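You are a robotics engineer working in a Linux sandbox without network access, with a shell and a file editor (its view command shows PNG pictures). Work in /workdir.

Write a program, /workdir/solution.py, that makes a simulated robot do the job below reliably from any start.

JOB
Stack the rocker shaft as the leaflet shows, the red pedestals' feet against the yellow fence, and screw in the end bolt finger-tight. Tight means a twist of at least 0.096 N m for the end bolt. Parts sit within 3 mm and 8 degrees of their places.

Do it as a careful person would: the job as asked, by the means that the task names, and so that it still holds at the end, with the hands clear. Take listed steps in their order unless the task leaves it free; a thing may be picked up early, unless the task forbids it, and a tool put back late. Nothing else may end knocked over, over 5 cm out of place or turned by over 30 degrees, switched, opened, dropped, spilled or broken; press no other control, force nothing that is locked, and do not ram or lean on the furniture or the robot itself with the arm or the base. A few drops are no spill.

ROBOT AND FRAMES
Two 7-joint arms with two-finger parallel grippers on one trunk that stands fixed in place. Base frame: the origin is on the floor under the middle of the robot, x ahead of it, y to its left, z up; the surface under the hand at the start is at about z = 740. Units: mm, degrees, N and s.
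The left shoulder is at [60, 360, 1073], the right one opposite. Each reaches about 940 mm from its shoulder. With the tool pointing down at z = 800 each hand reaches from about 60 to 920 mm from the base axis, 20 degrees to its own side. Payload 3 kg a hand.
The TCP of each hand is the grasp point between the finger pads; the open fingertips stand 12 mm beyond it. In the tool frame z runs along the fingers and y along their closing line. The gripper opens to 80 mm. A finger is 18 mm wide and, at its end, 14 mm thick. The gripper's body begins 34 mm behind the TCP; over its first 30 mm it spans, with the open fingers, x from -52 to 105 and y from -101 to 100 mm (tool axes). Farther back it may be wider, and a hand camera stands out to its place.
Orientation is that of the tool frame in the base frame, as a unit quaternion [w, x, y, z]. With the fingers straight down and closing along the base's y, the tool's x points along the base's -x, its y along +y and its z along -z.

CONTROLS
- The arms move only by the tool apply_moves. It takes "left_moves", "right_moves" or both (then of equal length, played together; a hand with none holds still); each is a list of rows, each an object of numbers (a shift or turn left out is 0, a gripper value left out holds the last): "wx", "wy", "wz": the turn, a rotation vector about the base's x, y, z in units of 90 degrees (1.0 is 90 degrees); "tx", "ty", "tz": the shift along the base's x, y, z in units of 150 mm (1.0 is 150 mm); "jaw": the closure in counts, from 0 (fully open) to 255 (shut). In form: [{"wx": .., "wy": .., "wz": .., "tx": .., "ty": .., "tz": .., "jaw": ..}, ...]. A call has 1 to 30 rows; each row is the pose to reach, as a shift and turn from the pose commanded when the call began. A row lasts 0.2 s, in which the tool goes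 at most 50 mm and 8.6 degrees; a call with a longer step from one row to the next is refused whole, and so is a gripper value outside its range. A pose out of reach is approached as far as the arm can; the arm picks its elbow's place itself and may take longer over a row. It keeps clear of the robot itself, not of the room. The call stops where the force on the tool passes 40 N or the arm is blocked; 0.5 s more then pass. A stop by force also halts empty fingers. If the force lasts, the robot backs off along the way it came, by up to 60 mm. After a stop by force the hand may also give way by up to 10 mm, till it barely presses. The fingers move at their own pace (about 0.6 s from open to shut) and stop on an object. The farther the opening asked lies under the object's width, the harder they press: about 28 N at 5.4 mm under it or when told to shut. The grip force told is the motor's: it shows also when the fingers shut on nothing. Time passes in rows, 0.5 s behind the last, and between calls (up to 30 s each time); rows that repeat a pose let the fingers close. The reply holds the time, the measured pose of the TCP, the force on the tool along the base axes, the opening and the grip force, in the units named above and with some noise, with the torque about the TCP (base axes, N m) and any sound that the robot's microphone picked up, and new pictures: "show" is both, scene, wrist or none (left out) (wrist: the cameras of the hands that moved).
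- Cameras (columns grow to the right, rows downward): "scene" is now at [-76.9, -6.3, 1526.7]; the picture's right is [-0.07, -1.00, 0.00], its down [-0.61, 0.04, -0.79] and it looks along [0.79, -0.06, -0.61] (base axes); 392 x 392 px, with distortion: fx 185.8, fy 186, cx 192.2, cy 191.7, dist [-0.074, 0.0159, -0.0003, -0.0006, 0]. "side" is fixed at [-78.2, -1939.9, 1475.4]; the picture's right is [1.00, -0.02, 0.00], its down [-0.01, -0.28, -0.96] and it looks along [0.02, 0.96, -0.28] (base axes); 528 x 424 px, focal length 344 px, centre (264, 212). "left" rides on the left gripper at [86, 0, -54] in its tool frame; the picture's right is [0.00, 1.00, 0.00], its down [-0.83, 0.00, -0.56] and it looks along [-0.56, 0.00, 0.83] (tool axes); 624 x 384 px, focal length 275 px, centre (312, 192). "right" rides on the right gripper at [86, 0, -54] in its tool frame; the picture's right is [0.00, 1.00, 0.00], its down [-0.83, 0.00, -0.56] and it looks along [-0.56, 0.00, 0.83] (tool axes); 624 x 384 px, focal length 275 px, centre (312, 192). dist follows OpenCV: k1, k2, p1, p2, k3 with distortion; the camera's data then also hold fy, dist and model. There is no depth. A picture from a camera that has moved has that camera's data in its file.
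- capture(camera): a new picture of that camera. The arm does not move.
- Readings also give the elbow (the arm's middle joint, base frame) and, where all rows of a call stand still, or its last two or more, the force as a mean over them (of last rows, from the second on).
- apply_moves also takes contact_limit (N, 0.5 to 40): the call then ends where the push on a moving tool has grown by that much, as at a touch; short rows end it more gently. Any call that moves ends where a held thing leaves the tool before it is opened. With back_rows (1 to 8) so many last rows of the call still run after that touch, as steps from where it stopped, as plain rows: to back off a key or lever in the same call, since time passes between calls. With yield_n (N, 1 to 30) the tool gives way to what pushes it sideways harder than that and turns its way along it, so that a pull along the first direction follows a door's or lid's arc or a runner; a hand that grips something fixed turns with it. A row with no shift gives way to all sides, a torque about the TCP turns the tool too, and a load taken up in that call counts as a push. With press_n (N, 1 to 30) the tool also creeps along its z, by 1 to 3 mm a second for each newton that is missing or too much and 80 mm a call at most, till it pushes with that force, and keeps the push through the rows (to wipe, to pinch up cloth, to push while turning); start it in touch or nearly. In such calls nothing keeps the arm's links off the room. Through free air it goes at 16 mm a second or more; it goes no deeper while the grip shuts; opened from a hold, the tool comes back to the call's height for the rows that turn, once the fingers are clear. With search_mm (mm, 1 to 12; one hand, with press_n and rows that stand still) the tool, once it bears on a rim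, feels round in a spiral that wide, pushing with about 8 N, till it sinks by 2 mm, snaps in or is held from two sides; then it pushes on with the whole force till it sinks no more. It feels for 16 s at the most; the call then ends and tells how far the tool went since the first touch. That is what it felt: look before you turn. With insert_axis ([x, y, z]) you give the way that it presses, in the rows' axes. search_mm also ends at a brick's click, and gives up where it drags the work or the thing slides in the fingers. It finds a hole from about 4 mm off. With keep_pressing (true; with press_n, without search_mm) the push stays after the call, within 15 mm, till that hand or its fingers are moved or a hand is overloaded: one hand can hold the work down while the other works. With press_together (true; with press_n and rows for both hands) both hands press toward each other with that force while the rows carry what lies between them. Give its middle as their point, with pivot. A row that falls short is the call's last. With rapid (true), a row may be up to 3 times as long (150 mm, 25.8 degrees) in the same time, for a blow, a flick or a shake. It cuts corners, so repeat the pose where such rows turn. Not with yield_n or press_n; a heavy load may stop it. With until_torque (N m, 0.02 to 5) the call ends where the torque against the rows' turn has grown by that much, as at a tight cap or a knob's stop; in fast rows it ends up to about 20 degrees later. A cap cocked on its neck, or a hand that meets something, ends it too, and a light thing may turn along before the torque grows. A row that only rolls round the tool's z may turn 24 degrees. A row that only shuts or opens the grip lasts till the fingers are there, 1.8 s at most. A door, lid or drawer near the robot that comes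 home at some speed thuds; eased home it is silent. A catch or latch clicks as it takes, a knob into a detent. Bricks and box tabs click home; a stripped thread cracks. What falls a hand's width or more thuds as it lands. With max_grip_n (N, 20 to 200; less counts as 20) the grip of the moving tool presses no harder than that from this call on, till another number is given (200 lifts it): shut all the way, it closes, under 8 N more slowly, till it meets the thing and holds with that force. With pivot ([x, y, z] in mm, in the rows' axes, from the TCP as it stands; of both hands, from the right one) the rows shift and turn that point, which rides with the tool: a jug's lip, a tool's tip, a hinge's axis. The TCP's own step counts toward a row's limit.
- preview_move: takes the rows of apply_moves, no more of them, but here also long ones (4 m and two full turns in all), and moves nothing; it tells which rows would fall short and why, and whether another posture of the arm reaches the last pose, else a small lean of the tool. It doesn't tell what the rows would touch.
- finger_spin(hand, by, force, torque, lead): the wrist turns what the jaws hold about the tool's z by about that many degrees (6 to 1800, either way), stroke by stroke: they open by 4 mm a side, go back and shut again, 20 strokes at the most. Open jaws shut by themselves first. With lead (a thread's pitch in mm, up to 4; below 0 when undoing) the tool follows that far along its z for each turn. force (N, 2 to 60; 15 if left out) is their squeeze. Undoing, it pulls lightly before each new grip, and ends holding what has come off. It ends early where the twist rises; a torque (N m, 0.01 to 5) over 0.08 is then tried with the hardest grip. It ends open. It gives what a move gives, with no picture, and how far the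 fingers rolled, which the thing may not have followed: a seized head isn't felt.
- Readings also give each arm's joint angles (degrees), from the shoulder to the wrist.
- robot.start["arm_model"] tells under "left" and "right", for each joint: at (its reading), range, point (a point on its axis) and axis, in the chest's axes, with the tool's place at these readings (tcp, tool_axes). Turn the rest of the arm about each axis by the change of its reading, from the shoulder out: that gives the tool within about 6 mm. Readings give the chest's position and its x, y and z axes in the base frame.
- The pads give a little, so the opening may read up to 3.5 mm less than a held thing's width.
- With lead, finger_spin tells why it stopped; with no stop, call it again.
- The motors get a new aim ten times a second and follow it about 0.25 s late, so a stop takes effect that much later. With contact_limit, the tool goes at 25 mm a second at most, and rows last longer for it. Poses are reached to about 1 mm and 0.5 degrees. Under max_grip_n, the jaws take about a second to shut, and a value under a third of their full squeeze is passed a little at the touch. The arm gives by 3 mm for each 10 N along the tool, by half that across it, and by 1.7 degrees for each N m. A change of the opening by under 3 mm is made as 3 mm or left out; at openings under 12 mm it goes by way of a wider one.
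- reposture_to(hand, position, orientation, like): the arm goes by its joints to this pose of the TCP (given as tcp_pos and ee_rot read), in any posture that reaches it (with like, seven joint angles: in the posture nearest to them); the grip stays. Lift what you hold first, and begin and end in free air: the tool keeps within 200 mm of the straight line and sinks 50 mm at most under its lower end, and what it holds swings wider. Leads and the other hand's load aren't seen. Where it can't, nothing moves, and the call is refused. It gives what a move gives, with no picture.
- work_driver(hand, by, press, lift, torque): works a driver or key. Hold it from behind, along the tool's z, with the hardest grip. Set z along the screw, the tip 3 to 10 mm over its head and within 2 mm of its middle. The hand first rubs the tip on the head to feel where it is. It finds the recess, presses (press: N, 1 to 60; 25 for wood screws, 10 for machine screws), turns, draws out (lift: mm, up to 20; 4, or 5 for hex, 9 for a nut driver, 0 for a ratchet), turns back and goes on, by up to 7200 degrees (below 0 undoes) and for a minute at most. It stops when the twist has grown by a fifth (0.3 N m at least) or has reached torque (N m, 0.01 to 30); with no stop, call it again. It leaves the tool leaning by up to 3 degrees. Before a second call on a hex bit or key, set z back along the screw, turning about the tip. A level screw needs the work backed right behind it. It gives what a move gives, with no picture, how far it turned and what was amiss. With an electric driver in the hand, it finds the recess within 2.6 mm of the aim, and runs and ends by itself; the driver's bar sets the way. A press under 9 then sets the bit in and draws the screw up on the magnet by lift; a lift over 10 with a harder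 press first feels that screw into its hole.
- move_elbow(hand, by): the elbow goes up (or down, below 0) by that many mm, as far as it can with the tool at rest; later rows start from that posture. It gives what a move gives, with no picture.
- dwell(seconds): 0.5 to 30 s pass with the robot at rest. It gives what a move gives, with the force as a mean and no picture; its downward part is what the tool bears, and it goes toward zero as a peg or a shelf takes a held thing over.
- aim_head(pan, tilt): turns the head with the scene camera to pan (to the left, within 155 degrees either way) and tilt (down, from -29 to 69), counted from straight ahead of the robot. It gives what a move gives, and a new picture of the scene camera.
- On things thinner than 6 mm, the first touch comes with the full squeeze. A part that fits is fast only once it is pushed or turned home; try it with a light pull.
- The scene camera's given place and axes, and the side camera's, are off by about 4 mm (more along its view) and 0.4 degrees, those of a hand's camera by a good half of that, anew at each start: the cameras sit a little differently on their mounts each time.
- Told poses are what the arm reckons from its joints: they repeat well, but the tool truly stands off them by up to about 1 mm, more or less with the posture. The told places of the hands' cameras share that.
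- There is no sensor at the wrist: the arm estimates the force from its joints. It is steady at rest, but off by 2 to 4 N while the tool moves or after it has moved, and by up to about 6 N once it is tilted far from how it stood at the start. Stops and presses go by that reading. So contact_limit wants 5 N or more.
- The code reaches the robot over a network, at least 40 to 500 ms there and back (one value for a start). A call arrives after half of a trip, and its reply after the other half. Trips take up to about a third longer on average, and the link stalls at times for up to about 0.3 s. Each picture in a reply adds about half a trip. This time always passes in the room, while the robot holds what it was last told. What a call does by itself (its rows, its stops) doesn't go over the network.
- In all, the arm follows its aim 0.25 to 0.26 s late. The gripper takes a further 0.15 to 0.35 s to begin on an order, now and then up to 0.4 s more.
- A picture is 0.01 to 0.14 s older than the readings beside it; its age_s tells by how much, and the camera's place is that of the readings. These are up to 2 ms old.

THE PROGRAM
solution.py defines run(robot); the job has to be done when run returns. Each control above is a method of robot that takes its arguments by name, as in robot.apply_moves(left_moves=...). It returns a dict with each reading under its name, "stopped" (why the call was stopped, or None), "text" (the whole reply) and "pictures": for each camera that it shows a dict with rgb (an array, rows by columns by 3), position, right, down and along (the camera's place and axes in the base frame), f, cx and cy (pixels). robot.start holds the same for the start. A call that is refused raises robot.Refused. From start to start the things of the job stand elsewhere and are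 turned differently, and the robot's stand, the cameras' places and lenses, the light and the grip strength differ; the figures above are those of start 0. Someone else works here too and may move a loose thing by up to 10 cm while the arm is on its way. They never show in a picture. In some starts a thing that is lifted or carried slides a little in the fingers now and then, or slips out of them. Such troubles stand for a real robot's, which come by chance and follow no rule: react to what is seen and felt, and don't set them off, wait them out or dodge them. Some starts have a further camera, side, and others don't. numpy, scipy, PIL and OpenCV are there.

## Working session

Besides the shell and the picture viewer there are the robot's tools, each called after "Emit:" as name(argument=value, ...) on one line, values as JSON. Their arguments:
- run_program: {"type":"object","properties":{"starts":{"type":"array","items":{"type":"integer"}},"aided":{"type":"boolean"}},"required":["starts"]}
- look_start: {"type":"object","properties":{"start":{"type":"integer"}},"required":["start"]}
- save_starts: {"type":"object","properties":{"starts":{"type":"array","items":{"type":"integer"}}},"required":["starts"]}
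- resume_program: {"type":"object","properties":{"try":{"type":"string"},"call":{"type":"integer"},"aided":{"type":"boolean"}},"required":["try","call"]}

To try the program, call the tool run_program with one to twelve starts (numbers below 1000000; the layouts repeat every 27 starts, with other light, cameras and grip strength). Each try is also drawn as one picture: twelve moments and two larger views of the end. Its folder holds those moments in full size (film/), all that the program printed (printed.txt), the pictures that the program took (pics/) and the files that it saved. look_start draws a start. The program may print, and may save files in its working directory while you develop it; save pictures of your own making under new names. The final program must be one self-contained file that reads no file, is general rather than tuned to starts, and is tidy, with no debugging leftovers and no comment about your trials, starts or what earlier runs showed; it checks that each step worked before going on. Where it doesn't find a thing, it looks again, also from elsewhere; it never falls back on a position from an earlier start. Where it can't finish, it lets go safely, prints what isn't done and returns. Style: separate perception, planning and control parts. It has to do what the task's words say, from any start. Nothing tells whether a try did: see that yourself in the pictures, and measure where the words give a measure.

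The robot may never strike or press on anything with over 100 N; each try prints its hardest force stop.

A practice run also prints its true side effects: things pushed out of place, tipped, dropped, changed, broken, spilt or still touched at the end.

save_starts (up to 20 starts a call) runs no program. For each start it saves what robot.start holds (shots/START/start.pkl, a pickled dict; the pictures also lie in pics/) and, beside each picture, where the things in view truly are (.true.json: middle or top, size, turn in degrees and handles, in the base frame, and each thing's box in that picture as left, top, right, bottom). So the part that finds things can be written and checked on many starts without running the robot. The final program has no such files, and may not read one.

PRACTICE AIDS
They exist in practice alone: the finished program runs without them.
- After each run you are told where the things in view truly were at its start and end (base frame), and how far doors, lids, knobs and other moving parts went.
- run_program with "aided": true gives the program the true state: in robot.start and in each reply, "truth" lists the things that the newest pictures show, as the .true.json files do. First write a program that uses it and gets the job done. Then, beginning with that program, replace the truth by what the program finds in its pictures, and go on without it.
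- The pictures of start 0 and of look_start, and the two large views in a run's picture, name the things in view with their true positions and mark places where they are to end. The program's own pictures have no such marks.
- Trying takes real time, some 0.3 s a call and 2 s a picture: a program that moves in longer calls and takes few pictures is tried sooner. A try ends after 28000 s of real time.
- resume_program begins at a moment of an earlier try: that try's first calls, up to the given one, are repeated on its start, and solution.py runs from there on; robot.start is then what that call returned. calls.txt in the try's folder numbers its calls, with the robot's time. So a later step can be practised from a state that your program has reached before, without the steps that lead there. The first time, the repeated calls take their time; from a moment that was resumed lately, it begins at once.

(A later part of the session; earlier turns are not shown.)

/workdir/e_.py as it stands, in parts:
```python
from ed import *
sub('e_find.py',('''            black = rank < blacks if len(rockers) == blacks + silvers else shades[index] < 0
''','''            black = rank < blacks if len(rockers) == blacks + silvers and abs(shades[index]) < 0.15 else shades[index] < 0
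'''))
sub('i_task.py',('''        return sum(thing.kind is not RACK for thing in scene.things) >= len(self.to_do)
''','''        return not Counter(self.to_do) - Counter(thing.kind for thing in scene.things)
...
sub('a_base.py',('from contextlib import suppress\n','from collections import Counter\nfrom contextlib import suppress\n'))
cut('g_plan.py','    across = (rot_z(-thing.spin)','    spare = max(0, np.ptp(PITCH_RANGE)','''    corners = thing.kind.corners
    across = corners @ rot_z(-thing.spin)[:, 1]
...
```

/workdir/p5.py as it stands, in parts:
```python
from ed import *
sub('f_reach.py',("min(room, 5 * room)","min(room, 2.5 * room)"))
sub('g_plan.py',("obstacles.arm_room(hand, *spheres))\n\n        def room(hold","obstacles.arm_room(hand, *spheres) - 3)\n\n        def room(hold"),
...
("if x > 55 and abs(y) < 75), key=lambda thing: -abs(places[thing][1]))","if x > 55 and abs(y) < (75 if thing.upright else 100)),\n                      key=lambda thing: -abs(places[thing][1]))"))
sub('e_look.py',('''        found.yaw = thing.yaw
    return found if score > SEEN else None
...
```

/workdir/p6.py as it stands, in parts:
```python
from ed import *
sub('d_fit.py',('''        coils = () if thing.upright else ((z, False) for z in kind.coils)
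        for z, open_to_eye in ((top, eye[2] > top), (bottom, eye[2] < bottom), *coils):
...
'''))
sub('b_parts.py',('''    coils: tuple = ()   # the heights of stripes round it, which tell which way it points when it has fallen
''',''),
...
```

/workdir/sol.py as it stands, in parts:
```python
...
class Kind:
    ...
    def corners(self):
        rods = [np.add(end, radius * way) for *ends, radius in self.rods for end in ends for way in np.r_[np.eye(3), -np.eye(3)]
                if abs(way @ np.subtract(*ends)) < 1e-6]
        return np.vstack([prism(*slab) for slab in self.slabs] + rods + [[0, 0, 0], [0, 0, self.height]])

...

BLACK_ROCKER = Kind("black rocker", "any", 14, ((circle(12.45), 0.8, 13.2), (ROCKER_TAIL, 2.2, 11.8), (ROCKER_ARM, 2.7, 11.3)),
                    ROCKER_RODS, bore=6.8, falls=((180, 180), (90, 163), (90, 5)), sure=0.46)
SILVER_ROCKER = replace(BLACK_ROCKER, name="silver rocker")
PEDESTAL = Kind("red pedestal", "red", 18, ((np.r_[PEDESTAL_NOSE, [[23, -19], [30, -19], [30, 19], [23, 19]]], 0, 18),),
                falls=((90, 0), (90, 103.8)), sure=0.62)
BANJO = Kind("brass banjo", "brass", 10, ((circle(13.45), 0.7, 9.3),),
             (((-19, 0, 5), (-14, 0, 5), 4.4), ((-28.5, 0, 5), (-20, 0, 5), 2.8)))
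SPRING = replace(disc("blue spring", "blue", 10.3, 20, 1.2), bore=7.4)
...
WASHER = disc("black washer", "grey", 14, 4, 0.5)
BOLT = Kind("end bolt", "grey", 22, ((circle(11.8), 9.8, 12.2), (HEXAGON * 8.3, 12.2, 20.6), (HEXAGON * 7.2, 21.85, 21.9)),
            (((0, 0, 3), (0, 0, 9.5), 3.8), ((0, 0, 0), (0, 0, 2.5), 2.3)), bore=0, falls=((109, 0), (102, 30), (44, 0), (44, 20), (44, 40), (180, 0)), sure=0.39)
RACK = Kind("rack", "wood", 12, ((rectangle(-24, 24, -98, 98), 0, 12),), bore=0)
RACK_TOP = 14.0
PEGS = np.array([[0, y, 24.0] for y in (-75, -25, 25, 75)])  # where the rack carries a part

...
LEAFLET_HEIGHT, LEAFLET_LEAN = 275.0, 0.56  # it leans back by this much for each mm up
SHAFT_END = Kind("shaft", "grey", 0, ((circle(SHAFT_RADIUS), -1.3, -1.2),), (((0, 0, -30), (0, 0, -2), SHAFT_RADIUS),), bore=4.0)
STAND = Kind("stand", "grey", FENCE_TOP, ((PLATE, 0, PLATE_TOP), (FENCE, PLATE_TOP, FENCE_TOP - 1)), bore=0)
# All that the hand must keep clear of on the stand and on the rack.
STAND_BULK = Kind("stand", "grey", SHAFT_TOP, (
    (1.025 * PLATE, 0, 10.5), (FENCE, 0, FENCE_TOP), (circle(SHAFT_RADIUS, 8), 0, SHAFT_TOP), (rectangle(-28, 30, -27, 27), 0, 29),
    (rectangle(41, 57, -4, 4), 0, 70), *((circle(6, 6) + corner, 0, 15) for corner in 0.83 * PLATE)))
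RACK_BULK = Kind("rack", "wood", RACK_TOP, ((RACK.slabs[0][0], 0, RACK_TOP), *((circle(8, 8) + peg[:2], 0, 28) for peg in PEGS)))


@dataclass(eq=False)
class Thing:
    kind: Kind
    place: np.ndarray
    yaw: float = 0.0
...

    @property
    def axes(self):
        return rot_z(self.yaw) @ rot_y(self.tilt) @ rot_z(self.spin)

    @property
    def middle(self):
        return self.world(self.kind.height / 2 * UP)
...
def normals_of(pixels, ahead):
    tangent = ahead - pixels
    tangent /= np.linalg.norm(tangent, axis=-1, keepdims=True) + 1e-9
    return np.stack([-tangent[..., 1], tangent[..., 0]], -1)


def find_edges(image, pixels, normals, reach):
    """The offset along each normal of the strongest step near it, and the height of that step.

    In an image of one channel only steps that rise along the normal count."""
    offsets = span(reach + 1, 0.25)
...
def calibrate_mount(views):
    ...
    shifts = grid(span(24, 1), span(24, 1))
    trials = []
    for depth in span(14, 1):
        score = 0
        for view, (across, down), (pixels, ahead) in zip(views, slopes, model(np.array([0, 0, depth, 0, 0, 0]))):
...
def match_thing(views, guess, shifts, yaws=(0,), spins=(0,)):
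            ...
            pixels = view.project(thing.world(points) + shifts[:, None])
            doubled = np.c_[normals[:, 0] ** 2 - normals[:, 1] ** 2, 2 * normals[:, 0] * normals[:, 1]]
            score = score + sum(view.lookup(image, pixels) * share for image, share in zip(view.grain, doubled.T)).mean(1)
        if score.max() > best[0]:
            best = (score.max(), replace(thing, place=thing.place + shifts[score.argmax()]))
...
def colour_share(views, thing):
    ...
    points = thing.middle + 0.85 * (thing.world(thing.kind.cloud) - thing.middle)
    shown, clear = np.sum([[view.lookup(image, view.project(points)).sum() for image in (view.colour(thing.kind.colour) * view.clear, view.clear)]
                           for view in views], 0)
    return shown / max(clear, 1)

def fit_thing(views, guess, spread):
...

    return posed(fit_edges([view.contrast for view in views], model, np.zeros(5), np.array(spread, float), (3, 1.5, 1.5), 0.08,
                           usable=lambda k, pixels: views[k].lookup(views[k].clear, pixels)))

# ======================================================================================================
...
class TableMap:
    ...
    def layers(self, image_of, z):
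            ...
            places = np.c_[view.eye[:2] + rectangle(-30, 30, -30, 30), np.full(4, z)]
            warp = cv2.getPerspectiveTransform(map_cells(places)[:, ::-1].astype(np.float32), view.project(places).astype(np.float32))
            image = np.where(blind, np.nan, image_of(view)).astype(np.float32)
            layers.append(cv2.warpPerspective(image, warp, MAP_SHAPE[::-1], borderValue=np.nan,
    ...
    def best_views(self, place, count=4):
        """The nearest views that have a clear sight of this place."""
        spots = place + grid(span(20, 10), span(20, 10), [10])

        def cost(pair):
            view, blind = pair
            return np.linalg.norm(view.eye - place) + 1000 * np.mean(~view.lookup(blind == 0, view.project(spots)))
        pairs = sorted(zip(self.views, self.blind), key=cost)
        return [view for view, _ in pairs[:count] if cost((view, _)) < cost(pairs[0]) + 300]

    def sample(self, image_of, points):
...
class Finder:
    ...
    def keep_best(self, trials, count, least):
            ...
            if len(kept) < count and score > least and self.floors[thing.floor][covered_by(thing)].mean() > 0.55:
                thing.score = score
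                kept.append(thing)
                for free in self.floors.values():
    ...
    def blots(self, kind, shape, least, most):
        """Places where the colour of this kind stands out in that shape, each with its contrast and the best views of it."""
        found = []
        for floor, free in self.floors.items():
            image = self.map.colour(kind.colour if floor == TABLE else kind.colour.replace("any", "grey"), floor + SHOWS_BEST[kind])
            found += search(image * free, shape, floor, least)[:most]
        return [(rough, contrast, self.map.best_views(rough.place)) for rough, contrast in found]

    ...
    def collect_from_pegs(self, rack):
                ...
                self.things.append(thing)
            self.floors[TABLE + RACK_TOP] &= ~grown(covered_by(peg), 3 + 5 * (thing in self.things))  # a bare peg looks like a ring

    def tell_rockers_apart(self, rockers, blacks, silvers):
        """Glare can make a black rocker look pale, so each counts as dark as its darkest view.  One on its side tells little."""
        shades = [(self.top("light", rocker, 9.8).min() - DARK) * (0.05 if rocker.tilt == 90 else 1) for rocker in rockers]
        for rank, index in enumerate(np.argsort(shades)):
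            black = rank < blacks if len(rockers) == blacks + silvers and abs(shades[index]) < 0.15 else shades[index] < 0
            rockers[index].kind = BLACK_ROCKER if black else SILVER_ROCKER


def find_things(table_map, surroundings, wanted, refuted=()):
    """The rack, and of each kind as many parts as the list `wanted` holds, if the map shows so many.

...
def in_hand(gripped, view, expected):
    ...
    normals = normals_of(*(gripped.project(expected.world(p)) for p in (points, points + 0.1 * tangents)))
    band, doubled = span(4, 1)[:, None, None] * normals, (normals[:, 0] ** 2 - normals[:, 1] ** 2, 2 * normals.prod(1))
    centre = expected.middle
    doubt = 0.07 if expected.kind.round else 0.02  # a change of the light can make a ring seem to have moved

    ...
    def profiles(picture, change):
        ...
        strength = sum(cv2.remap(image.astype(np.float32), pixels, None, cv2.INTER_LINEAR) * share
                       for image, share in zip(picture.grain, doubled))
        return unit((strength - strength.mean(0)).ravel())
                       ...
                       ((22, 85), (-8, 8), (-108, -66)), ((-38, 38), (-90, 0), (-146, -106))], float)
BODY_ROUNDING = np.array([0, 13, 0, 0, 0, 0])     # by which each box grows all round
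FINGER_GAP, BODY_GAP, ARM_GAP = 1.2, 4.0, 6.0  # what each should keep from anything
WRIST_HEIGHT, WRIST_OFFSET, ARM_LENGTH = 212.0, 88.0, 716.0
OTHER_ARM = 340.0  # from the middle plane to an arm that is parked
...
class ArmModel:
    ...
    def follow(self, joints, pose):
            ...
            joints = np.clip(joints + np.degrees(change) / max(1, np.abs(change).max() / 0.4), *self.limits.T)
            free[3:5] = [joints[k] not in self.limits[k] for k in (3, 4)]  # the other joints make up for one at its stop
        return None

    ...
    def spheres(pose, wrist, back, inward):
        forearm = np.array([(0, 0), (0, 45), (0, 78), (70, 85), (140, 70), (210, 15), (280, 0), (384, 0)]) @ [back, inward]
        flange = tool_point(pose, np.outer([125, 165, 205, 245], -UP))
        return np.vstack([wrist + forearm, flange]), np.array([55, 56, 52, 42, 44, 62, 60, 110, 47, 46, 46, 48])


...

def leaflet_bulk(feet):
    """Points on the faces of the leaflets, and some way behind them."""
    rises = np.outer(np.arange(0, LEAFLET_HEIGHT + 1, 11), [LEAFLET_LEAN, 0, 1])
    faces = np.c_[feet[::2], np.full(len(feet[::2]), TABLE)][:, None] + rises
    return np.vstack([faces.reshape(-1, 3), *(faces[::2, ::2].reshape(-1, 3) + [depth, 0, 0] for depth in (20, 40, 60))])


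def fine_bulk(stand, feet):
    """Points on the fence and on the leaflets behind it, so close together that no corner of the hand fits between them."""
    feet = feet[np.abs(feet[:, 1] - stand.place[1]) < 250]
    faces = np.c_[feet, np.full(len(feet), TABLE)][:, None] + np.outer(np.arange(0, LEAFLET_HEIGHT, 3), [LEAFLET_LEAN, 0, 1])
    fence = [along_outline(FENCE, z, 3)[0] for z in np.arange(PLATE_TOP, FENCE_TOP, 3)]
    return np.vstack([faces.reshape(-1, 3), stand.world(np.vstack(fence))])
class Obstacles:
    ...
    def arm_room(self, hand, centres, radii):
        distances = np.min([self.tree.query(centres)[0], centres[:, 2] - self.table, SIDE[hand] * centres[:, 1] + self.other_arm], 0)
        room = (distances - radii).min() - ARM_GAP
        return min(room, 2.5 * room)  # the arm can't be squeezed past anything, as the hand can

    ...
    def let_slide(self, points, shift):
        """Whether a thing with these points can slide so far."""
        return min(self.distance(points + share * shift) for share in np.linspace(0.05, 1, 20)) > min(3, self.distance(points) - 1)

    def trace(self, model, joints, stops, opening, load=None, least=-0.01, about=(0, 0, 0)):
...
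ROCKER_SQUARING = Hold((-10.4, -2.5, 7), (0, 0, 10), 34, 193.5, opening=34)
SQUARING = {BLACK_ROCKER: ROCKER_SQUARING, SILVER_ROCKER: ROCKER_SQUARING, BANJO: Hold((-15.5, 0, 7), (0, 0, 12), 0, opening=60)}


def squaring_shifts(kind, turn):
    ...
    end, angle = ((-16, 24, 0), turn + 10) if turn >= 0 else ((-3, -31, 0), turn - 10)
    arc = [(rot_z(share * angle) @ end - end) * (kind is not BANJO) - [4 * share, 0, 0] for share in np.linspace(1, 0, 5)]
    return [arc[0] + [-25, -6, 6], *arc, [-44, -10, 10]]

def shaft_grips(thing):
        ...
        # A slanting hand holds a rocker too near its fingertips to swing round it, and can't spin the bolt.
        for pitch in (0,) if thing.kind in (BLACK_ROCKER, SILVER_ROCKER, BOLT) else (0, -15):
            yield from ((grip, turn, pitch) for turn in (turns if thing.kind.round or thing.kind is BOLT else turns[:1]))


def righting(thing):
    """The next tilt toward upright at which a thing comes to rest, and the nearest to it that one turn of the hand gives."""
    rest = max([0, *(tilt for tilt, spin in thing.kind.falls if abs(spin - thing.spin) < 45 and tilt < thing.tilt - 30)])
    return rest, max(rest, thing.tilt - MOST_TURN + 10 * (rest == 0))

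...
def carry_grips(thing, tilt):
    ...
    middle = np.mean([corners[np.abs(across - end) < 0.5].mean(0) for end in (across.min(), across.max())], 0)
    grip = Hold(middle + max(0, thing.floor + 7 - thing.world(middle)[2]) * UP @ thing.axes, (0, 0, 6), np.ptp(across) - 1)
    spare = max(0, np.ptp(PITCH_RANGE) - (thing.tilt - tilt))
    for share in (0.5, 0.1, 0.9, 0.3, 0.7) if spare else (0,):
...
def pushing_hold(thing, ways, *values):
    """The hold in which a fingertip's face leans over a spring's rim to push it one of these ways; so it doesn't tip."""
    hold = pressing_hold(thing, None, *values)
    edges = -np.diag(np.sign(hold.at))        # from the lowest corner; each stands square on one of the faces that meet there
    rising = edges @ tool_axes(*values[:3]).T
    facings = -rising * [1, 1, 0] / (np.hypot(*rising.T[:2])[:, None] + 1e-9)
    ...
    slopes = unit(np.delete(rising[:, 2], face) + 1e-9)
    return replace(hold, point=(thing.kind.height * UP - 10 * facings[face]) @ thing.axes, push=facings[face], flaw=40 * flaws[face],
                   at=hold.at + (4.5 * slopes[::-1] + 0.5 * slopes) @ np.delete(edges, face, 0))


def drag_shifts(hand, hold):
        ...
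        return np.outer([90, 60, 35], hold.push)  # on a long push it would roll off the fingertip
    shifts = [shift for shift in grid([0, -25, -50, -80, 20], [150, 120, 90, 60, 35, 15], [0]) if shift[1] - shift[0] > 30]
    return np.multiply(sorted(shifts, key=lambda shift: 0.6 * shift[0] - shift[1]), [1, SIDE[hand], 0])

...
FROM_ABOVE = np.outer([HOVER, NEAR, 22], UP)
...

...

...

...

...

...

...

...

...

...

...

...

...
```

```bash
cd /workdir; cp sol.py sol_pre.py; cat > p7.py <<'E'
from ed import *
sub('b_parts.py',
('''        rods = [np.add(end, radius * way) for *ends, radius in self.rods for end in ends for way in np.r_[np.eye(3), -np.eye(3)]
                if abs(way @ np.subtract(*ends)) < 1e-6]
''','''        rods = [np.add(end, radius * way) for *ends, radius in self.rods for end in ends
                for way in np.r_[np.eye(3), -np.eye(3)] if abs(way @ np.subtract(*ends)) < 1e-6]
'''),
('''BLACK_ROCKER = Kind("black rocker", "any", 14, ((circle(12.45), 0.8, 13.2), (ROCKER_TAIL, 2.2, 11.8), (ROCKER_ARM, 2.7, 11.3)),
                    ROCKER_RODS, bore=6.8, falls=((180, 180), (90, 163), (90, 5)), sure=0.46)
''','''BLACK_ROCKER = Kind("black rocker", "any", 14,
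                    slabs=((circle(12.45), 0.8, 13.2), (ROCKER_TAIL, 2.2, 11.8), (ROCKER_ARM, 2.7, 11.3)),
                    rods=ROCKER_RODS, bore=6.8, falls=((180, 180), (90, 163), (90, 5)), sure=0.46)
'''),
('''PEDESTAL = Kind("red pedestal", "red", 18, ((np.r_[PEDESTAL_NOSE, [[23, -19], [30, -19], [30, 19], [23, 19]]], 0, 18),),
''','''PEDESTAL = Kind("red pedestal", "red", 18,
                slabs=((np.r_[PEDESTAL_NOSE, [[23, -19], [30, -19], [30, 19], [23, 19]]], 0, 18),),
'''),
('''BANJO = Kind("brass banjo", "brass", 10, ((circle(13.45), 0.7, 9.3),),
             (((-19''','''BANJO = Kind("brass banjo", "brass", 10, slabs=((circle(13.45), 0.7, 9.3),),
             rods=(((-19'''),
('''BOLT = Kind("end bolt", "grey", 22, ((circle(11.8), 9.8, 12.2), (HEXAGON * 8.3, 12.2, 20.6), (HEXAGON * 7.2, 21.85, 21.9)),
            (((0, 0, 3), (0, 0, 9.5), 3.8), ((0, 0, 0), (0, 0, 2.5), 2.3)), bore=0, falls=((109, 0), (102, 30), (44, 0), (44, 20), (44, 40), (180, 0)), sure=0.39)
RACK = Kind("rack", "wood", 12, ((rect''','''BOLT = Kind("end bolt", "grey", 22,
            slabs=((circle(11.8), 9.8, 12.2), (HEXAGON * 8.3, 12.2, 20.6), (HEXAGON * 7.2, 21.85, 21.9)),
            rods=(((0, 0, 3), (0, 0, 9.5), 3.8), ((0, 0, 0), (0, 0, 2.5), 2.3)),
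            bore=0, falls=((109, 0), (102, 30), (44, 0), (44, 20), (44, 40), (180, 0)), sure=0.39)
RACK = Kind("rack", "wood", 12, slabs=((rect'''),
('''SHAFT_END = Kind("shaft", "grey", 0, ((circle(SHAFT_RADIUS), -1.3, -1.2),), (((0, 0, -30), (0, 0, -2), SHAFT_RADIUS),), bore=4.0)
STAND = Kind("stand", "grey", FENCE_TOP, ((PLATE''','''SHAFT_END = Kind("shaft", "grey", 0, slabs=((circle(SHAFT_RADIUS), -1.3, -1.2),),
                 rods=(((0, 0, -30), (0, 0, -2), SHAFT_RADIUS),), bore=4.0)
STAND = Kind("stand", "grey", FENCE_TOP, slabs=((PLATE'''),
('''SHAFT_TOP, (
    (1.025 * PLATE, 0, 10.5), (FENCE, 0, FENCE_TOP), (circle(SHAFT_RADIUS, 8), 0, SHAFT_TOP), (rectangle(-28, 30, -27, 27), 0, 29),
    (rectangle(41, 57, -4, 4), 0, 70), *((circle(6, 6) + corner, 0, 15) for corner in 0.83 * PLATE)))
RACK_BULK = Kind("rack", "wood", RACK_TOP, ((RACK.slabs[0][0], 0, RACK_TOP), *((circle(8, 8) + peg[:2], 0, 28) for peg in PEGS)))
''','''SHAFT_TOP, slabs=(
    (1.025 * PLATE, 0, 10.5), (FENCE, 0, FENCE_TOP), (circle(SHAFT_RADIUS, 8), 0, SHAFT_TOP),
    (rectangle(-28, 30, -27, 27), 0, 29), (rectangle(41, 57, -4, 4), 0, 70),
    *((circle(6, 6) + corner, 0, 15) for corner in 0.83 * PLATE)))
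RACK_BULK = Kind("rack", "wood", RACK_TOP, slabs=(
    (RACK.slabs[0][0], 0, RACK_TOP), *((circle(8, 8) + peg[:2], 0, 28) for peg in PEGS)))
'''),
('''class Thing:
    kind: Kind''','''class Thing:
    """A kind at a pose: spun about its bore, then tilted about y, then turned about the vertical."""
    kind: Kind'''))

sub('c_view.py',
('''    tangent /= np.linalg.norm(tangent, axis=-1, keepdims=True) + 1e-9
    return np.stack([-tangent[..., 1], tangent[..., 0]], -1)
''','''    tangent /= np.linalg.norm(tangent, axis=-1, keepdims=True) + 1e-9
    return np.stack([-tangent[..., 1], tangent[..., 0]], -1)


def doubled(normals):
    """Cosines and sines of twice their angles, to compare with the grain of a picture."""
    return normals[:, 0] ** 2 - normals[:, 1] ** 2, 2 * normals[:, 0] * normals[:, 1]
'''))

sub('d_fit.py',
('''            doubled = np.c_[normals[:, 0] ** 2 - normals[:, 1] ** 2, 2 * normals[:, 0] * normals[:, 1]]
            score = score + sum(view.lookup(image, pixels) * share for image, share in zip(view.grain, doubled.T)).mean(1)
''','''            agreement = sum(view.lookup(image, pixels) * share for image, share in zip(view.grain, doubled(normals)))
            score = score + agreement.mean(1)
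'''),
('''    shown, clear = np.sum([[view.lookup(image, view.project(points)).sum() for image in (view.colour(thing.kind.colour) * view.clear, view.clear)]
                           for view in views], 0)
''','''    shown = clear = 0
    for view in views:
        pixels = view.project(points)
        shown += view.lookup(view.colour(thing.kind.colour) * view.clear, pixels).sum()
        clear += view.lookup(view.clear, pixels).sum()
'''),
('''    return posed(fit_edges([view.contrast for view in views], model, np.zeros(5), np.array(spread, float), (3, 1.5, 1.5), 0.08,
                           usable=lambda k, pixels: views[k].lookup(views[k].clear, pixels)))
''','''    def usable(index, pixels):
        return views[index].lookup(views[index].clear, pixels)

    images = [view.contrast for view in views]
    return posed(fit_edges(images, model, np.zeros(5), np.array(spread, float), (3, 1.5, 1.5), 0.08, usable=usable))
'''))

sub('e_find.py',
('''            warp = cv2.getPerspectiveTransform(map_cells(places)[:, ::-1].astype(np.float32), view.project(places).astype(np.float32))
''','''            warp = cv2.getPerspectiveTransform(np.float32(map_cells(places)[:, ::-1]), np.float32(view.project(places)))
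'''),
('''        def cost(pair):
            view, blind = pair
            return np.linalg.norm(view.eye - place) + 1000 * np.mean(~view.lookup(blind == 0, view.project(spots)))
        pairs = sorted(zip(self.views, self.blind), key=cost)
        return [view for view, _ in pairs[:count] if cost((view, _)) < cost(pairs[0]) + 300]
''','''        costs = [np.linalg.norm(view.eye - place) + 1000 * np.mean(~view.lookup(blind == 0, view.project(spots)))
                 for view, blind in zip(self.views, self.blind)]
        return [self.views[index] for index in np.argsort(costs)[:count] if costs[index] < min(costs) + 300]
'''),
('''        spots = place + grid(span(20, 10), span(20, 10), [10])

''','''        spots = place + grid(span(20, 10), span(20, 10), [10])
'''),
('''    turns = span(3, 1.5) if kind is RACK else span(12, 6) if not rough.upright else \\
        [0] if kind.round else span(24, 12) if kind is BOLT else span(12, 6)
''','''    if kind.round and rough.upright:
        turns = [0]
    else:
        turns = span(3, 1.5) if kind is RACK else span(24, 12) if kind is BOLT and rough.upright else span(12, 6)
'''),
('''                thing.score = score
                kept.append''','''                kept.append'''),
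('''            thing.score = score
''',''),
('''        """Places where the colour of this kind stands out in that shape, each with its contrast and the best views of it."""''',
 '''        """Places where the colour of this kind stands out in that shape, each with its contrast and best views."""'''),
('''            image = self.map.colour(kind.colour if floor == TABLE else kind.colour.replace("any", "grey"), floor + SHOWS_BEST[kind])
            found += search(image * free, shape, floor, least)[:most]
''','''            colour = "grey" if kind.colour == "any" and floor != TABLE else kind.colour
            found += search(self.map.colour(colour, floor + SHOWS_BEST[kind]) * free, shape, floor, least)[:most]
'''),
('''        trials = []
        for rough, contrast, views in self.blots(kind, SPRING, 0.15, count + 2 + len(self.refuted)) if count > 0 else ():
''','''        blots = self.blots(kind, SPRING, 0.15, count + 2 + len(self.refuted)) if count > 0 else []
        trials = []
        for rough, contrast, views in blots:
'''),
('''            self.floors[TABLE + RACK_TOP] &= ~grown(covered_by(peg), 3 + 5 * (thing in self.things))  # a bare peg looks like a ring
''','''            # Even a bare peg is left out of later searches, as it looks like a ring.
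            self.floors[TABLE + RACK_TOP] &= ~grown(covered_by(peg), 8 if thing in self.things else 3)
'''),
('''        """Glare can make a black rocker look pale, so each counts as dark as its darkest view.  One on its side tells little."""
        shades = [(self.top("light", rocker, 9.8).min() - DARK) * (0.05 if rocker.tilt == 90 else 1) for rocker in rockers]
        for rank, index in enumerate(np.argsort(shades)):
            black = rank < blacks if len(rockers) == blacks + silvers and abs(shades[index]) < 0.15 else shades[index] < 0
''','''        """Glare can make a black rocker look pale, so each counts as dark as its darkest view.

        Where the shade tells little, as of one on its side, the number of each kind decides."""
        shades = [(self.top("light", rocker, 9.8).min() - DARK) * (0.05 if rocker.tilt == 90 else 1)
                  for rocker in rockers]
        for rank, index in enumerate(np.argsort(shades)):
            by_number = len(rockers) == blacks + silvers and abs(shades[index]) < 0.15
            black = rank < blacks if by_number else shades[index] < 0
'''))

sub('e_look.py',
('''    band, doubled = span(4, 1)[:, None, None] * normals, (normals[:, 0] ** 2 - normals[:, 1] ** 2, 2 * normals.prod(1))
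    centre = expected.middle
''','''    band, centre = span(4, 1)[:, None, None] * normals, expected.middle
'''),
('''zip(picture.grain, doubled))''','''zip(picture.grain, doubled(normals)))'''))

sub('f_reach.py',
('''FINGER_GAP, BODY_GAP''','''FINGER_GAP, BODY_GAP''') if 0 else ('''BODY_ROUNDING = np.array([0, 13, 0, 0, 0, 0])     # by''','''BODY_ROUNDING = np.array([0, 13, 0, 0, 0, 0])  # by'''),
('''            free[3:5] = [joints[k] not in self.limits[k] for k in (3, 4)]  # the other joints make up for one at its stop
''','''            free[3:5] = [joints[k] not in self.limits[k] for k in (3, 4)]  # the others make up for one at its stop
'''),
('''        forearm = np.array([(0, 0), (0, 45), (0, 78), (70, 85), (140, 70), (210, 15), (280, 0), (384, 0)]) @ [back, inward]
        flange = tool_point(pose, np.outer([125, 165, 205, 245], -UP))
        return np.vstack([wrist + forearm, flange]), np.array([55, 56, 52, 42, 44, 62, 60, 110, 47, 46, 46, 48])
''','''        forearm = wrist + FOREARM_SPHERES[:, :2] @ [back, inward]
        flange = tool_point(pose, np.outer(FLANGE_SPHERES[:, 0], -UP))
        return np.vstack([forearm, flange]), np.r_[FOREARM_SPHERES[:, 2], FLANGE_SPHERES[:, 1]]
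'''),
('''WRIST_HEIGHT, WRIST_OFFSET,''','''# Spheres that hold the arm: back and inward from the wrist, or back from the TCP; each with its radius.
FOREARM_SPHERES = np.array([(0, 0, 55), (0, 45, 56), (0, 78, 52), (70, 85, 42), (140, 70, 44), (210, 15, 62),
                            (280, 0, 60), (384, 0, 110)])
FLANGE_SPHERES = np.array([(125, 47), (165, 46), (205, 46), (245, 48)])
WRIST_HEIGHT, WRIST_OFFSET,'''),
('''def leaflet_bulk(feet):
    """Points on the faces of the leaflets, and some way behind them."""
    rises = np.outer(np.arange(0, LEAFLET_HEIGHT + 1, 11), [LEAFLET_LEAN, 0, 1])
    faces = np.c_[feet[::2], np.full(len(feet[::2]), TABLE)][:, None] + rises
    return np.vstack([faces.reshape(-1, 3), *(faces[::2, ::2].reshape(-1, 3) + [depth, 0, 0] for depth in (20, 40, 60))])
''','''def leaflet_faces(feet, heights):
    return np.c_[feet, np.full(len(feet), TABLE)][:, None] + np.outer(heights, [LEAFLET_LEAN, 0, 1])


def leaflet_bulk(feet):
    """Points on the faces of the leaflets, and some way behind them."""
    faces = leaflet_faces(feet[::2], np.arange(0, LEAFLET_HEIGHT + 1, 11))
    behind = [faces[::2, ::2].reshape(-1, 3) + [depth, 0, 0] for depth in (20, 40, 60)]
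    return np.vstack([faces.reshape(-1, 3), *behind])
'''),
('''    """Points on the fence and on the leaflets behind it, so close together that no corner of the hand fits between them."""
    feet = feet[np.abs(feet[:, 1] - stand.place[1]) < 250]
    faces = np.c_[feet, np.full(len(feet), TABLE)][:, None] + np.outer(np.arange(0, LEAFLET_HEIGHT, 3), [LEAFLET_LEAN, 0, 1])
''','''    """Points on the fence and the leaflets behind it, so close that no corner of the hand fits between them."""
    faces = leaflet_faces(feet[np.abs(feet[:, 1] - stand.place[1]) < 250], np.arange(0, LEAFLET_HEIGHT, 3))
'''),
('''        distances = np.min([self.tree.query(centres)[0], centres[:, 2] - self.table, SIDE[hand] * centres[:, 1] + self.other_arm], 0)
''','''        distances = np.min([self.tree.query(centres)[0], centres[:, 2] - self.table,
                            SIDE[hand] * centres[:, 1] + self.other_arm], 0)
'''),
('''        return min(self.distance(points + share * shift) for share in np.linspace(0.05, 1, 20)) > min(3, self.distance(points) - 1)
''','''        nearest = min(self.distance(points + share * shift) for share in np.linspace(0.05, 1, 20))
        return nearest > min(3, self.distance(points) - 1)
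'''))

sub('g_plan.py',
('''SQUARING = {BLACK_ROCKER: ROCKER_SQUARING, SILVER_ROCKER: ROCKER_SQUARING, BANJO: Hold((-15.5, 0, 7), (0, 0, 12), 0, opening=60)}
''','''BANJO_SQUARING = Hold((-15.5, 0, 7), (0, 0, 12), 0, opening=60)
SQUARING = {BLACK_ROCKER: ROCKER_SQUARING, SILVER_ROCKER: ROCKER_SQUARING, BANJO: BANJO_SQUARING}
'''),
('''    arc = [(rot_z(share * angle) @ end - end) * (kind is not BANJO) - [4 * share, 0, 0] for share in np.linspace(1, 0, 5)]
''','''    sweep = 0 if kind is BANJO else angle
    arc = [rot_z(share * sweep) @ end - end - [4 * share, 0, 0] for share in np.linspace(1, 0, 5)]
'''),
('''        for pitch in (0,) if thing.kind in (BLACK_ROCKER, SILVER_ROCKER, BOLT) else (0, -15):
            yield from ((grip, turn, pitch) for turn in (turns if thing.kind.round or thing.kind is BOLT else turns[:1]))
''','''        pitches = (0,) if thing.kind in (BLACK_ROCKER, SILVER_ROCKER, BOLT) else (0, -15)
        for pitch, turn in product(pitches, turns if thing.kind.round or thing.kind is BOLT else turns[:1]):
            yield grip, turn, pitch
'''),
('''    """The next tilt toward upright at which a thing comes to rest, and the nearest to it that one turn of the hand gives."""
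    rest = max([0, *(tilt for tilt, spin in thing.kind.falls if abs(spin - thing.spin) < 45 and tilt < thing.tilt - 30)])
''','''    """The next tilt toward upright at which a thing can rest, and the nearest to it that a turn of the hand gives."""
    rests = [tilt for tilt, spin in thing.kind.falls if abs(spin - thing.spin) < 45 and tilt < thing.tilt - 30]
    rest = max(rests, default=0)
'''),
('''    grip = Hold(middle + max(0, thing.floor + 7 - thing.world(middle)[2]) * UP @ thing.axes, (0, 0, 6), np.ptp(across) - 1)
''','''    rise = max(0, thing.floor + 7 - thing.world(middle)[2])
    grip = Hold(middle + rise * UP @ thing.axes, (0, 0, 6), np.ptp(across) - 1)
'''),
('''    """The hold in which a fingertip's face leans over a spring's rim to push it one of these ways; so it doesn't tip."""''',
 '''    """The hold in which a fingertip leans over a spring's rim, to push it one of these ways without tipping it."""'''),
('''    edges = -np.diag(np.sign(hold.at))        # from the lowest corner; each stands square on one of the faces that meet there
''','''    edges = -np.diag(np.sign(hold.at))  # from the lowest corner; each stands square on one of the faces there
'''),
('''    return replace(hold, point=(thing.kind.height * UP - 10 * facings[face]) @ thing.axes, push=facings[face], flaw=40 * flaws[face],
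                   at=hold.at + (4.5 * slopes[::-1] + 0.5 * slopes) @ np.delete(edges, face, 0))
''','''    rim = (thing.kind.height * UP - 10 * facings[face]) @ thing.axes
    at = hold.at + (4.5 * slopes[::-1] + 0.5 * slopes) @ np.delete(edges, face, 0)
    return replace(hold, point=rim, at=at, push=facings[face], flaw=40 * flaws[face])
'''),
('''    shifts = [shift for shift in grid([0, -25, -50, -80, 20], [150, 120, 90, 60, 35, 15], [0]) if shift[1] - shift[0] > 30]
''','''    shifts = grid([0, -25, -50, -80, 20], [150, 120, 90, 60, 35, 15], [0])
    shifts = shifts[shifts[:, 1] - shifts[:, 0] > 30]
'''),
('''        return np.array([[-20, 120, 0], [20, 120, 0], [-60, 120, 0], [0, 70, 0], [-40, 60, 0], [-15, 30, 0]]) * [1, side, 0]
''','''        return SIDESTEPS * [1, side, 0]
'''),
('''POSTURE = np.array([-10.0''','''SIDESTEPS = np.array([[-20, 120, 0], [20, 120, 0], [-60, 120, 0], [0, 70, 0], [-40, 60, 0], [-15, 30, 0]])
POSTURE = np.array([-10.0'''),
('''        if model.stretched(pose)[0] < -2 or min(obstacles.hand_room(hand, stop, hold.opening) for stop in stops) < least:
            return None
        if any(np.abs(pose - other).max() < 5 for other in self.failed):
            return None
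''','''        if model.stretched(pose)[0] < -2 or any(np.abs(pose - other).max() < 5 for other in self.failed):
            return None
        if min(obstacles.hand_room(hand, stop, hold.opening) for stop in stops) < least:
            return None
'''),
('''            return min(obstacles.hand_room(hand, *state) for state in product((pose, moved(pose, away / 3)), (hold.width, hold.opening))) >= 0
''','''            states = product((pose, moved(pose, away / 3)), (hold.width, hold.opening))
            return all(obstacles.hand_room(hand, *state) >= 0 for state in states)
'''),
('''        """The way on which the fingertips turn a stacked part straight; None if there is none.  It ends before the part."""''',
 '''        """The way on which the fingertips turn a stacked part straight and draw back; None if there is none."""'''),
('''            if obstacles.hand_room(hand, pose, hold.opening) >= 0 and \\
                    obstacles.trace(self.models[hand], self.joints[hand], [post, way[-1], *way], hold.opening):
''','''            fits = obstacles.hand_room(hand, pose, hold.opening) >= 0
            if fits and obstacles.trace(self.models[hand], self.joints[hand], [post, way[-1], *way], hold.opening):
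'''),
('''                joints = self.models[action.hand].follow(action.joints, action.way[-1])
                starts = [action.way[:-2:-1], action.way[:-3:-1], action.way[:0:-1]]
                found = joints and self.setting_down(action.hand, thing, action.hold, tilts, joints[0], starts, obstacles)
''','''                hand, hold, way = action.hand, action.hold, action.way
                lifted = self.models[hand].follow(action.joints, way[-1])
                starts = [way[:-2:-1], way[:-3:-1], way[:0:-1]]
                found = lifted and self.setting_down(hand, thing, hold, tilts, lifted[0], starts, obstacles)
'''),
('''            return min(2 * reach - 2, obstacles.hand_room(hand, pose, opening) if reach > -40 else 0, obstacles.arm_room(hand, *spheres) - 3)
''','''            at_hand = obstacles.hand_room(hand, pose, opening) if reach > -40 else 0
            return min(2 * reach - 2, at_hand, obstacles.arm_room(hand, *spheres) - 3)
'''),
('''            return first if hold.push is None or first < -15 else min(first, room_at(moved(pose, 40 * hold.push), hold.opening, obstacles))
''','''            if hold.push is None or first < -15:
                return first
            return min(first, room_at(moved(pose, 40 * hold.push), hold.opening, obstacles))
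'''),
('''            simplex = values + np.r_[np.zeros((1, 4)), step * np.eye(4)]
            best = minimize(cost, values, (touch, obstacles), "Nelder-Mead", options=dict(initial_simplex=simplex, maxfev=count))
''','''            options = dict(initial_simplex=values + np.r_[np.zeros((1, 4)), step * np.eye(4)], maxfev=count)
            best = minimize(cost, values, (touch, obstacles), "Nelder-Mead", options=options)
'''),
('''        trials = [(cost(values, touch, coarse), values, touch) for touch in self.touches(hand, thing, coarse) for values in angles]
''','''        trials = [(cost(values, touch, coarse), values, touch)
                  for touch, values in product(self.touches(hand, thing, coarse), angles)]
'''),
('''        coarse, obstacles = obstacles, Obstacles([obstacles.points, fine_bulk(self.scene.stand, self.scene.leaflets)])
        case = thing, len(self.scene.stack), *thing.place.round(), round(thing.yaw)
        if case not in self.pressings:
            self.pressings[case] = [entry for hand in HANDS if thing.floor == TABLE for entry in self.pressing(hand, thing, coarse, obstacles)]
''','''        if thing.floor != TABLE:
            return
        fine = Obstacles([obstacles.points, fine_bulk(self.scene.stand, self.scene.leaflets)])
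        case = thing, len(self.scene.stack), *thing.place.round(), round(thing.yaw)
        if case not in self.pressings:
            self.pressings[case] = [entry for hand in HANDS for entry in self.pressing(hand, thing, obstacles, fine)]
'''),
('''            actions = filter(None, (self.visit("drag", hand, thing, hold, obstacles, least, entry) for entry in entries))
''','''            actions = filter(None, (self.visit("drag", hand, thing, hold, fine, least, entry) for entry in entries))
'''),
('''                end = obstacles.let_slide(bulk(thing), shift) and obstacles.trace(self.models[hand], action.joints, onward, hold.opening, least=least)
                if end and self.way_home(hand, end[0], onward[-1], hold.opening, coarse)[1] >= least:
''','''                slides = fine.let_slide(bulk(thing), shift)
                end = slides and fine.trace(self.models[hand], action.joints, onward, hold.opening, least=least)
                if end and self.way_home(hand, end[0], onward[-1], hold.opening, obstacles)[1] >= least:
'''),
('''        hand, thing, dragged = action.hand, action.thing, action.purpose == "drag"
        ways = [[moved(action.pose, shift) for shift in (0 * UP, 0 * UP, *action.entry[::-1])], action.onward if dragged else []]
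        states = [(pose, reached[1]) for way in ways for pose, reached in self.models[hand].along(action.joints, way) if reached]
        swept = np.vstack([bulk(thing) + share * dragged * (action.target.place - thing.place) for share in np.linspace(0, 1, 20)])

        def touched(other):
            alone = Obstacles([bulk(other)], table=-np.inf, other_arm=np.inf)
            return alone.distance(swept) < 3 * dragged or any(
                min(alone.hand_room(hand, pose, action.hold.opening), alone.arm_room(hand, *spheres)) < -1 for pose, spheres in states)

        return [other for other in self.scene.things if other is not thing and other.kind is not RACK and touched(other)]
''','''        hand, thing, dragged = action.hand, action.thing, action.purpose == "drag"
        entry = [moved(action.pose, shift) for shift in (0 * UP, 0 * UP, *action.entry[::-1])]
        states = [(pose, reached[1]) for way in (entry, action.onward if dragged else [])
                  for pose, reached in self.models[hand].along(action.joints, way) if reached]
        swept = np.vstack([bulk(thing) + shift for shift in np.linspace(0, action.target.place - thing.place, 20)])

        def touched(other):
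            alone = Obstacles([bulk(other)], table=-np.inf, other_arm=np.inf)
            rooms = (min(alone.hand_room(hand, pose, action.hold.opening), alone.arm_room(hand, *spheres))
                     for pose, spheres in states)
            return dragged and alone.distance(swept) < 3 or any(room < -1 for room in rooms)

        return [other for other in self.scene.parts if other is not thing and touched(other)]
'''),
('''        places = {thing: (thing.middle - stand.place) @ stand.axes for thing in self.scene.things if thing.kind is not RACK}
        return sorted((thing for thing, (x, y, _) in places.items() if x > 55 and abs(y) < (75 if thing.upright else 100)),
                      key=lambda thing: -abs(places[thing][1]))
''','''        places = {thing: (thing.middle - stand.place) @ stand.axes for thing in self.scene.parts}
        behind = [thing for thing, (x, y, _) in places.items() if x > 55 and abs(y) < (75 if thing.upright else 100)]
        return sorted(behind, key=lambda thing: -abs(places[thing][1]))
'''),
('''class Planner:
    def __init__''','''class Planner:
    """Chooses actions and ways for the scene as it is known."""

    def __init__'''))
sub('b_parts.py',('''    @property
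    def seat(self):''','''    @property
    def parts(self):
        return [thing for thing in self.things if thing.kind is not RACK]

    @property
    def seat(self):'''))

sub('i_task.py',
('''TAPS = ((-4.5, 0, 0), (0, 0, 0), *(rot_z(angle) @ [reach, 0, 0] for reach in (1.8, 3.4) for angle in (0, 180, 60, 240, 120, 300)))
''','''TAPS = ((-4.5, 0, 0), (0, 0, 0),
        *(rot_z(angle) @ [reach, 0, 0] for reach in (1.8, 3.4) for angle in (0, 180, 60, 240, 120, 300)))
'''),
('''BOLT_RUN = 7.0  # how''','''BOLT_RUN = 7.0   # how'''),
('''ASKEW = 3.5  # degrees''','''ASKEW = 3.5      # degrees'''),
('''MOST_ACTIONS, MOST_SURVEYS = 24, 8  # for one step of the leaflet
MOST_DOUBTS = 3  # parts in a row that may be hidden on their seats
''','''MOST_DOUBTS = 3  # parts in a row that may be hidden on their seats
MOST_ACTIONS, MOST_SURVEYS = 24, 8  # for one step of the leaflet
'''),
('''        self.arm = None    # the one at work
        self.held = None   # the part in its fingers, and the hold
        self.gripped = None  # the picture of that part as it was gripped
        self.refuted = []  # spots at which a close look showed nothing
        self.unseen = None  # a part that got lost over the shaft's end
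        self.doubts = 0     # how many parts in a row haven't been seen on their seats
        self.askew = {}     # parts''','''        self.arm = None       # the one at work
        self.held = None      # the part in its fingers, and the hold
        self.gripped = None   # the picture of that part as it was gripped
        self.refuted = []     # spots at which a close look showed nothing
        self.unseen = None    # a part that got lost over the shaft's end
        self.doubts = 0       # how many parts in a row haven't been seen on their seats
        self.askew = {}       # parts'''),
('''        return [*STACK[len(self.scene.stack) if self.scene else 0:], BOLT][:0 if self.bolted else None]
''','''        return [] if self.bolted else [*STACK[len(self.scene.stack) if self.scene else 0:], BOLT]
'''),
('''        {"stack": self.stack, "carry": self.carry, "drag": self.drag}[action.purpose](action, self.approach(action))
''','''        finish = {"stack": self.stack, "carry": self.carry, "drag": self.drag}[action.purpose]
        finish(action, self.approach(action))
'''),
('''        expect(arm.move(*way[:2], step=step, **caution(room, more)) and arm.move(*way[2:], step=step), "the way back is blocked")
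''','''        free = arm.move(*way[:2], step=step, **caution(room, more))
        expect(free and arm.move(*way[2:], step=step), "the way back is blocked")
'''),
('''        views = [self.look_down(np.multiply(place, [1, SIDE[self.arm.hand], 1]), opening) for place, opening in stations]
''','''        views = [self.look_down((x, y * SIDE[self.arm.hand], z), opening) for (x, y, z), opening in stations]
'''),
('''        """Correct a part's pose by close views of it.  Tells how far it was off, in mm or half degrees; None if it isn't seen."""''',
 '''        """Correct a part's pose by close views.  Tells how far it was off, roughly in mm; None if it isn't seen."""'''),
('''        for other in self.scene.things:
            if other is not thing and other.kind is not RACK and np.linalg''','''        for other in self.scene.parts:
            if other is not thing and np.linalg'''),
('''            expect(arm.move(moved(pose, action.entry[stop]), rest=1, look=True, **caution(room)), "the hand touched something")
''','''            arrived = arm.move(moved(pose, action.entry[stop]), rest=1, look=True, **caution(room))
            expect(arrived, "the hand touched something")
'''),
('''        expect((touched or action.hold.push is not None) and np.linalg.norm(arm.pose[:3] - pose[:3]) < 7, "the fingertip didn't land on it")
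''','''        landed = (touched or action.hold.push is not None) and np.linalg.norm(arm.pose[:3] - pose[:3]) < 7
        expect(landed, "the fingertip didn't land on it")
'''),
('''        undone = [f"fit the {kind.name}" for kind in job.to_do] + [f"straighten a {thing.kind.name}" for thing in job.crooked]
''','''        undone = [f"fit the {kind.name}" for kind in job.to_do]
        undone += [f"straighten a {thing.kind.name}" for thing in job.crooked]
'''))
# spacing between files
import glob
F=sorted(glob.glob('/workdir/src/*.py'))
for k,f in enumerate(F):
    s=open(f).read().strip('\n')+'\n'
    open(f,'w').write(('\n\n' if k else '')+s)
E
python p7.py && ./build.sh dbg.py; grep -nE '^.{121,}$' sol.py | cut -c1-200; python - <<'E'
import ast,re
s=open('/workdir/sol.py').read(); T=ast.parse(s)
names=[n.id for n in ast.walk(T) if isinstance(n,ast.Name) and isinstance(n.ctx,ast.Load)]+[n.attr for n in ast.walk(T) if isinstance(n,ast.Attribute)]
defs=[]
for n in ast.walk(T):
    if isinstance(n,(ast.FunctionDef,ast.ClassDef)): defs.append(n.name)
    if isinstance(n,(ast.Import,ast.ImportFrom)): defs+=[(a.asname or a.name) for a in n.names]
    if isinstance(n,ast.Name) and isinstance(n.ctx,ast.Store): defs.append(n.id)
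print('unused',sorted(set(d for d in defs if d not in names)))
print(len(s.split('\n')))
E
cat t20.py
```

```text
unused ['_', '__init__', 'run']
2303
# offline dry run of the planner
from dev import *
from sol import *
import sol, time, sys
from multiprocessing import Pool
BOLTS={4:([457,-131],-70,109),15:([515,-263],21,109),6:([549,-460],0,180),9:([552,-334],0,180)}
def setup(s):
    sc=scene(s); st=start(s); m={h:ArmModel(st,h) for h in HANDS}; P=Planner(m,sc); ob=P.obstacles()
    for t in sc.things:
        if t.kind is BOLT and s in BOLTS: p,y,tl=BOLTS[s]; b=resting(BOLT,np.r_[p,740.],y,tl); t.place,t.yaw,t.tilt,t.spin=b.place,b.yaw,b.tilt,0
    return P
def one(s):
    t0=time.time(); P=setup(s); sc=P.scene; o=[]; n=0
    for kind in (*STACK,BOLT):
        while True:
            a=P.next_action(kind); n+=1
            if a is None or n>45: return f'{s} FAIL {kind.name} {[(t.place-sc.stand.place).round() for t in sc.things if t.kind is kind]} '+' '.join(o)+f' t={time.time()-t0:.0f}'
            sc.things.remove(a.thing); k=a.thing.kind.name.split()[-1][:2]
            if a.purpose=='stack':
                th=P.threading(a.hand,kind,a.hold); sc.stack.append(th.target)
                fall=tool_point(th.release,a.hold.at)[2]-th.target.world(a.hold.point)[2]
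                if V: o.append(f'{k}{a.hand[0]}{a.hold.pitch:.0f}{"s" if th.swing else ""}/{fall:.0f}')
                break
            if a.target.upright: a.target=resting(a.target.kind,a.target.spot*[1,1,0]+[0,0,740],a.target.yaw)
            sc.things.append(a.target)
            o.append(f'[{a.purpose[0]}{k}{a.hand[0]}'+(f' {(a.thing.place-sc.stand.place)[:2].round()} r{a.room:.0f}' if a.purpose=='drag' else f'{a.pose[4]:.0f}'+(f'>{a.target.tilt}' if a.thing.tilt else ''))+']')
    return f'{s} ok '+''.join(o)+f' t={time.time()-t0:.0f}'
V=0
if __name__=='__main__':
  with Pool(2) as p:
    for l in p.imap(one,list(map(int,sys.argv[1:])) or range(27)): print(l,flush=True)
```

```bash
cd /workdir; export OMP_NUM_THREADS=1; mkdir -p /tmp/pre; cp sol_pre.py /tmp/pre/sol.py; sed -i 's/ s{t.score:.2f}\]/]/; s/ or t.score<t.kind.sure+0.02//' t62.py; cp t20.py t62.py dev.py util.py /tmp/pre/; (python /tmp/pre/t20.py 2 4 21 6; python /tmp/pre/t62.py '041_start19/008' '041_start2/008') > /tmp/pre/out; (python t20.py 2 4 21 6;  python t62.py '041_start19/008' '041_start2/008') > /tmp/post_out; cat /tmp/pre/out; echo; cat /tmp/post_out
```

```text
Still running in the background as job /tmp/bash_jobs.1000/e6a9ac60d8ce (pid 12372).
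```

```bash
cat /tmp/pre/out; echo; cat /tmp/post_out; ps aux | grep -E "t20|t62" | head
```

```text
2 ok [cper0][dper [ 98. -67.] r25][crol0][crol10][drol [105.  51.] r21][crol0][crol10] t=138
4 ok [crol0][drol [179.  43.] r13][crol-35][dspl [-71.   6.] r24][crol0][cper-12][cbor22>44] t=220
21 ok [dspr [145.  19.] r30][dspr [157. -13.] r13][dspr [168. -47.] r16][cper0][dror [82. -6.] r15][cror0][crol0][crol0][crol0][cper20][crol-12] t=265
6 ok [cper0][cspr0][dper [ 91. -30.] r14][cper0][dbar [149. -97.] r30][crol0][crol0][crol20][cbor26>109][cbor22>44] t=118
041_start19/008 n=0 19/19 t=31 [copper ring [406. -76. 752.] 0 90 0] [end bolt [ 605. -330.  740.] 159 0.0 0] [red pedestal [364. -95. 753.] 22 90 104] [black rocker [480. 223. 753.] -42 90 5]
041_start2/008 n=0 19/19 t=32 [blue spring [362. -80. 750.] -90 90 0] [end bolt [ 610. -310.  740.] -24 0.0 0] [red pedestal [ 558. -168.  753.] 0 90 104] [silver rocker [485. 168. 753.] -174 90 5]

2 ok [cper0][dper [ 98. -67.] r25][crol0][crol10][drol [105.  51.] r21][crol0][crol10] t=123
agent    12417  0.0  0.0   4320  2636 ?        S    10:39   0:00 grep -E t20|t62
```

```bash
cd /workdir; kill -- -$(cat /tmp/bash_jobs.1000/e6a9ac60d8ce/pid); export OMP_NUM_THREADS=1; python t62.py '041_start19/008' '041_start2/008'; ./build.sh dbg.py; cp -r src src_bak042; df -h /workdir | tail -1
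```

```text
041_start19/008 n=0 19/19 t=37 [copper ring [406. -76. 752.] 0 90 0] [end bolt [ 605. -330.  740.] 159 0.0 0] [red pedestal [364. -95. 753.] 22 90 104] [black rocker [480. 223. 753.] -42 90 5]
041_start2/008 n=0 19/19 t=37 [blue spring [362. -80. 750.] -90 90 0] [end bolt [ 610. -310.  740.] -24 0.0 0] [red pedestal [ 558. -168.  753.] 0 90 104] [silver rocker [485. 168. 753.] -174 90 5]
/dev/vda        252G   11G   71G  13% /
```

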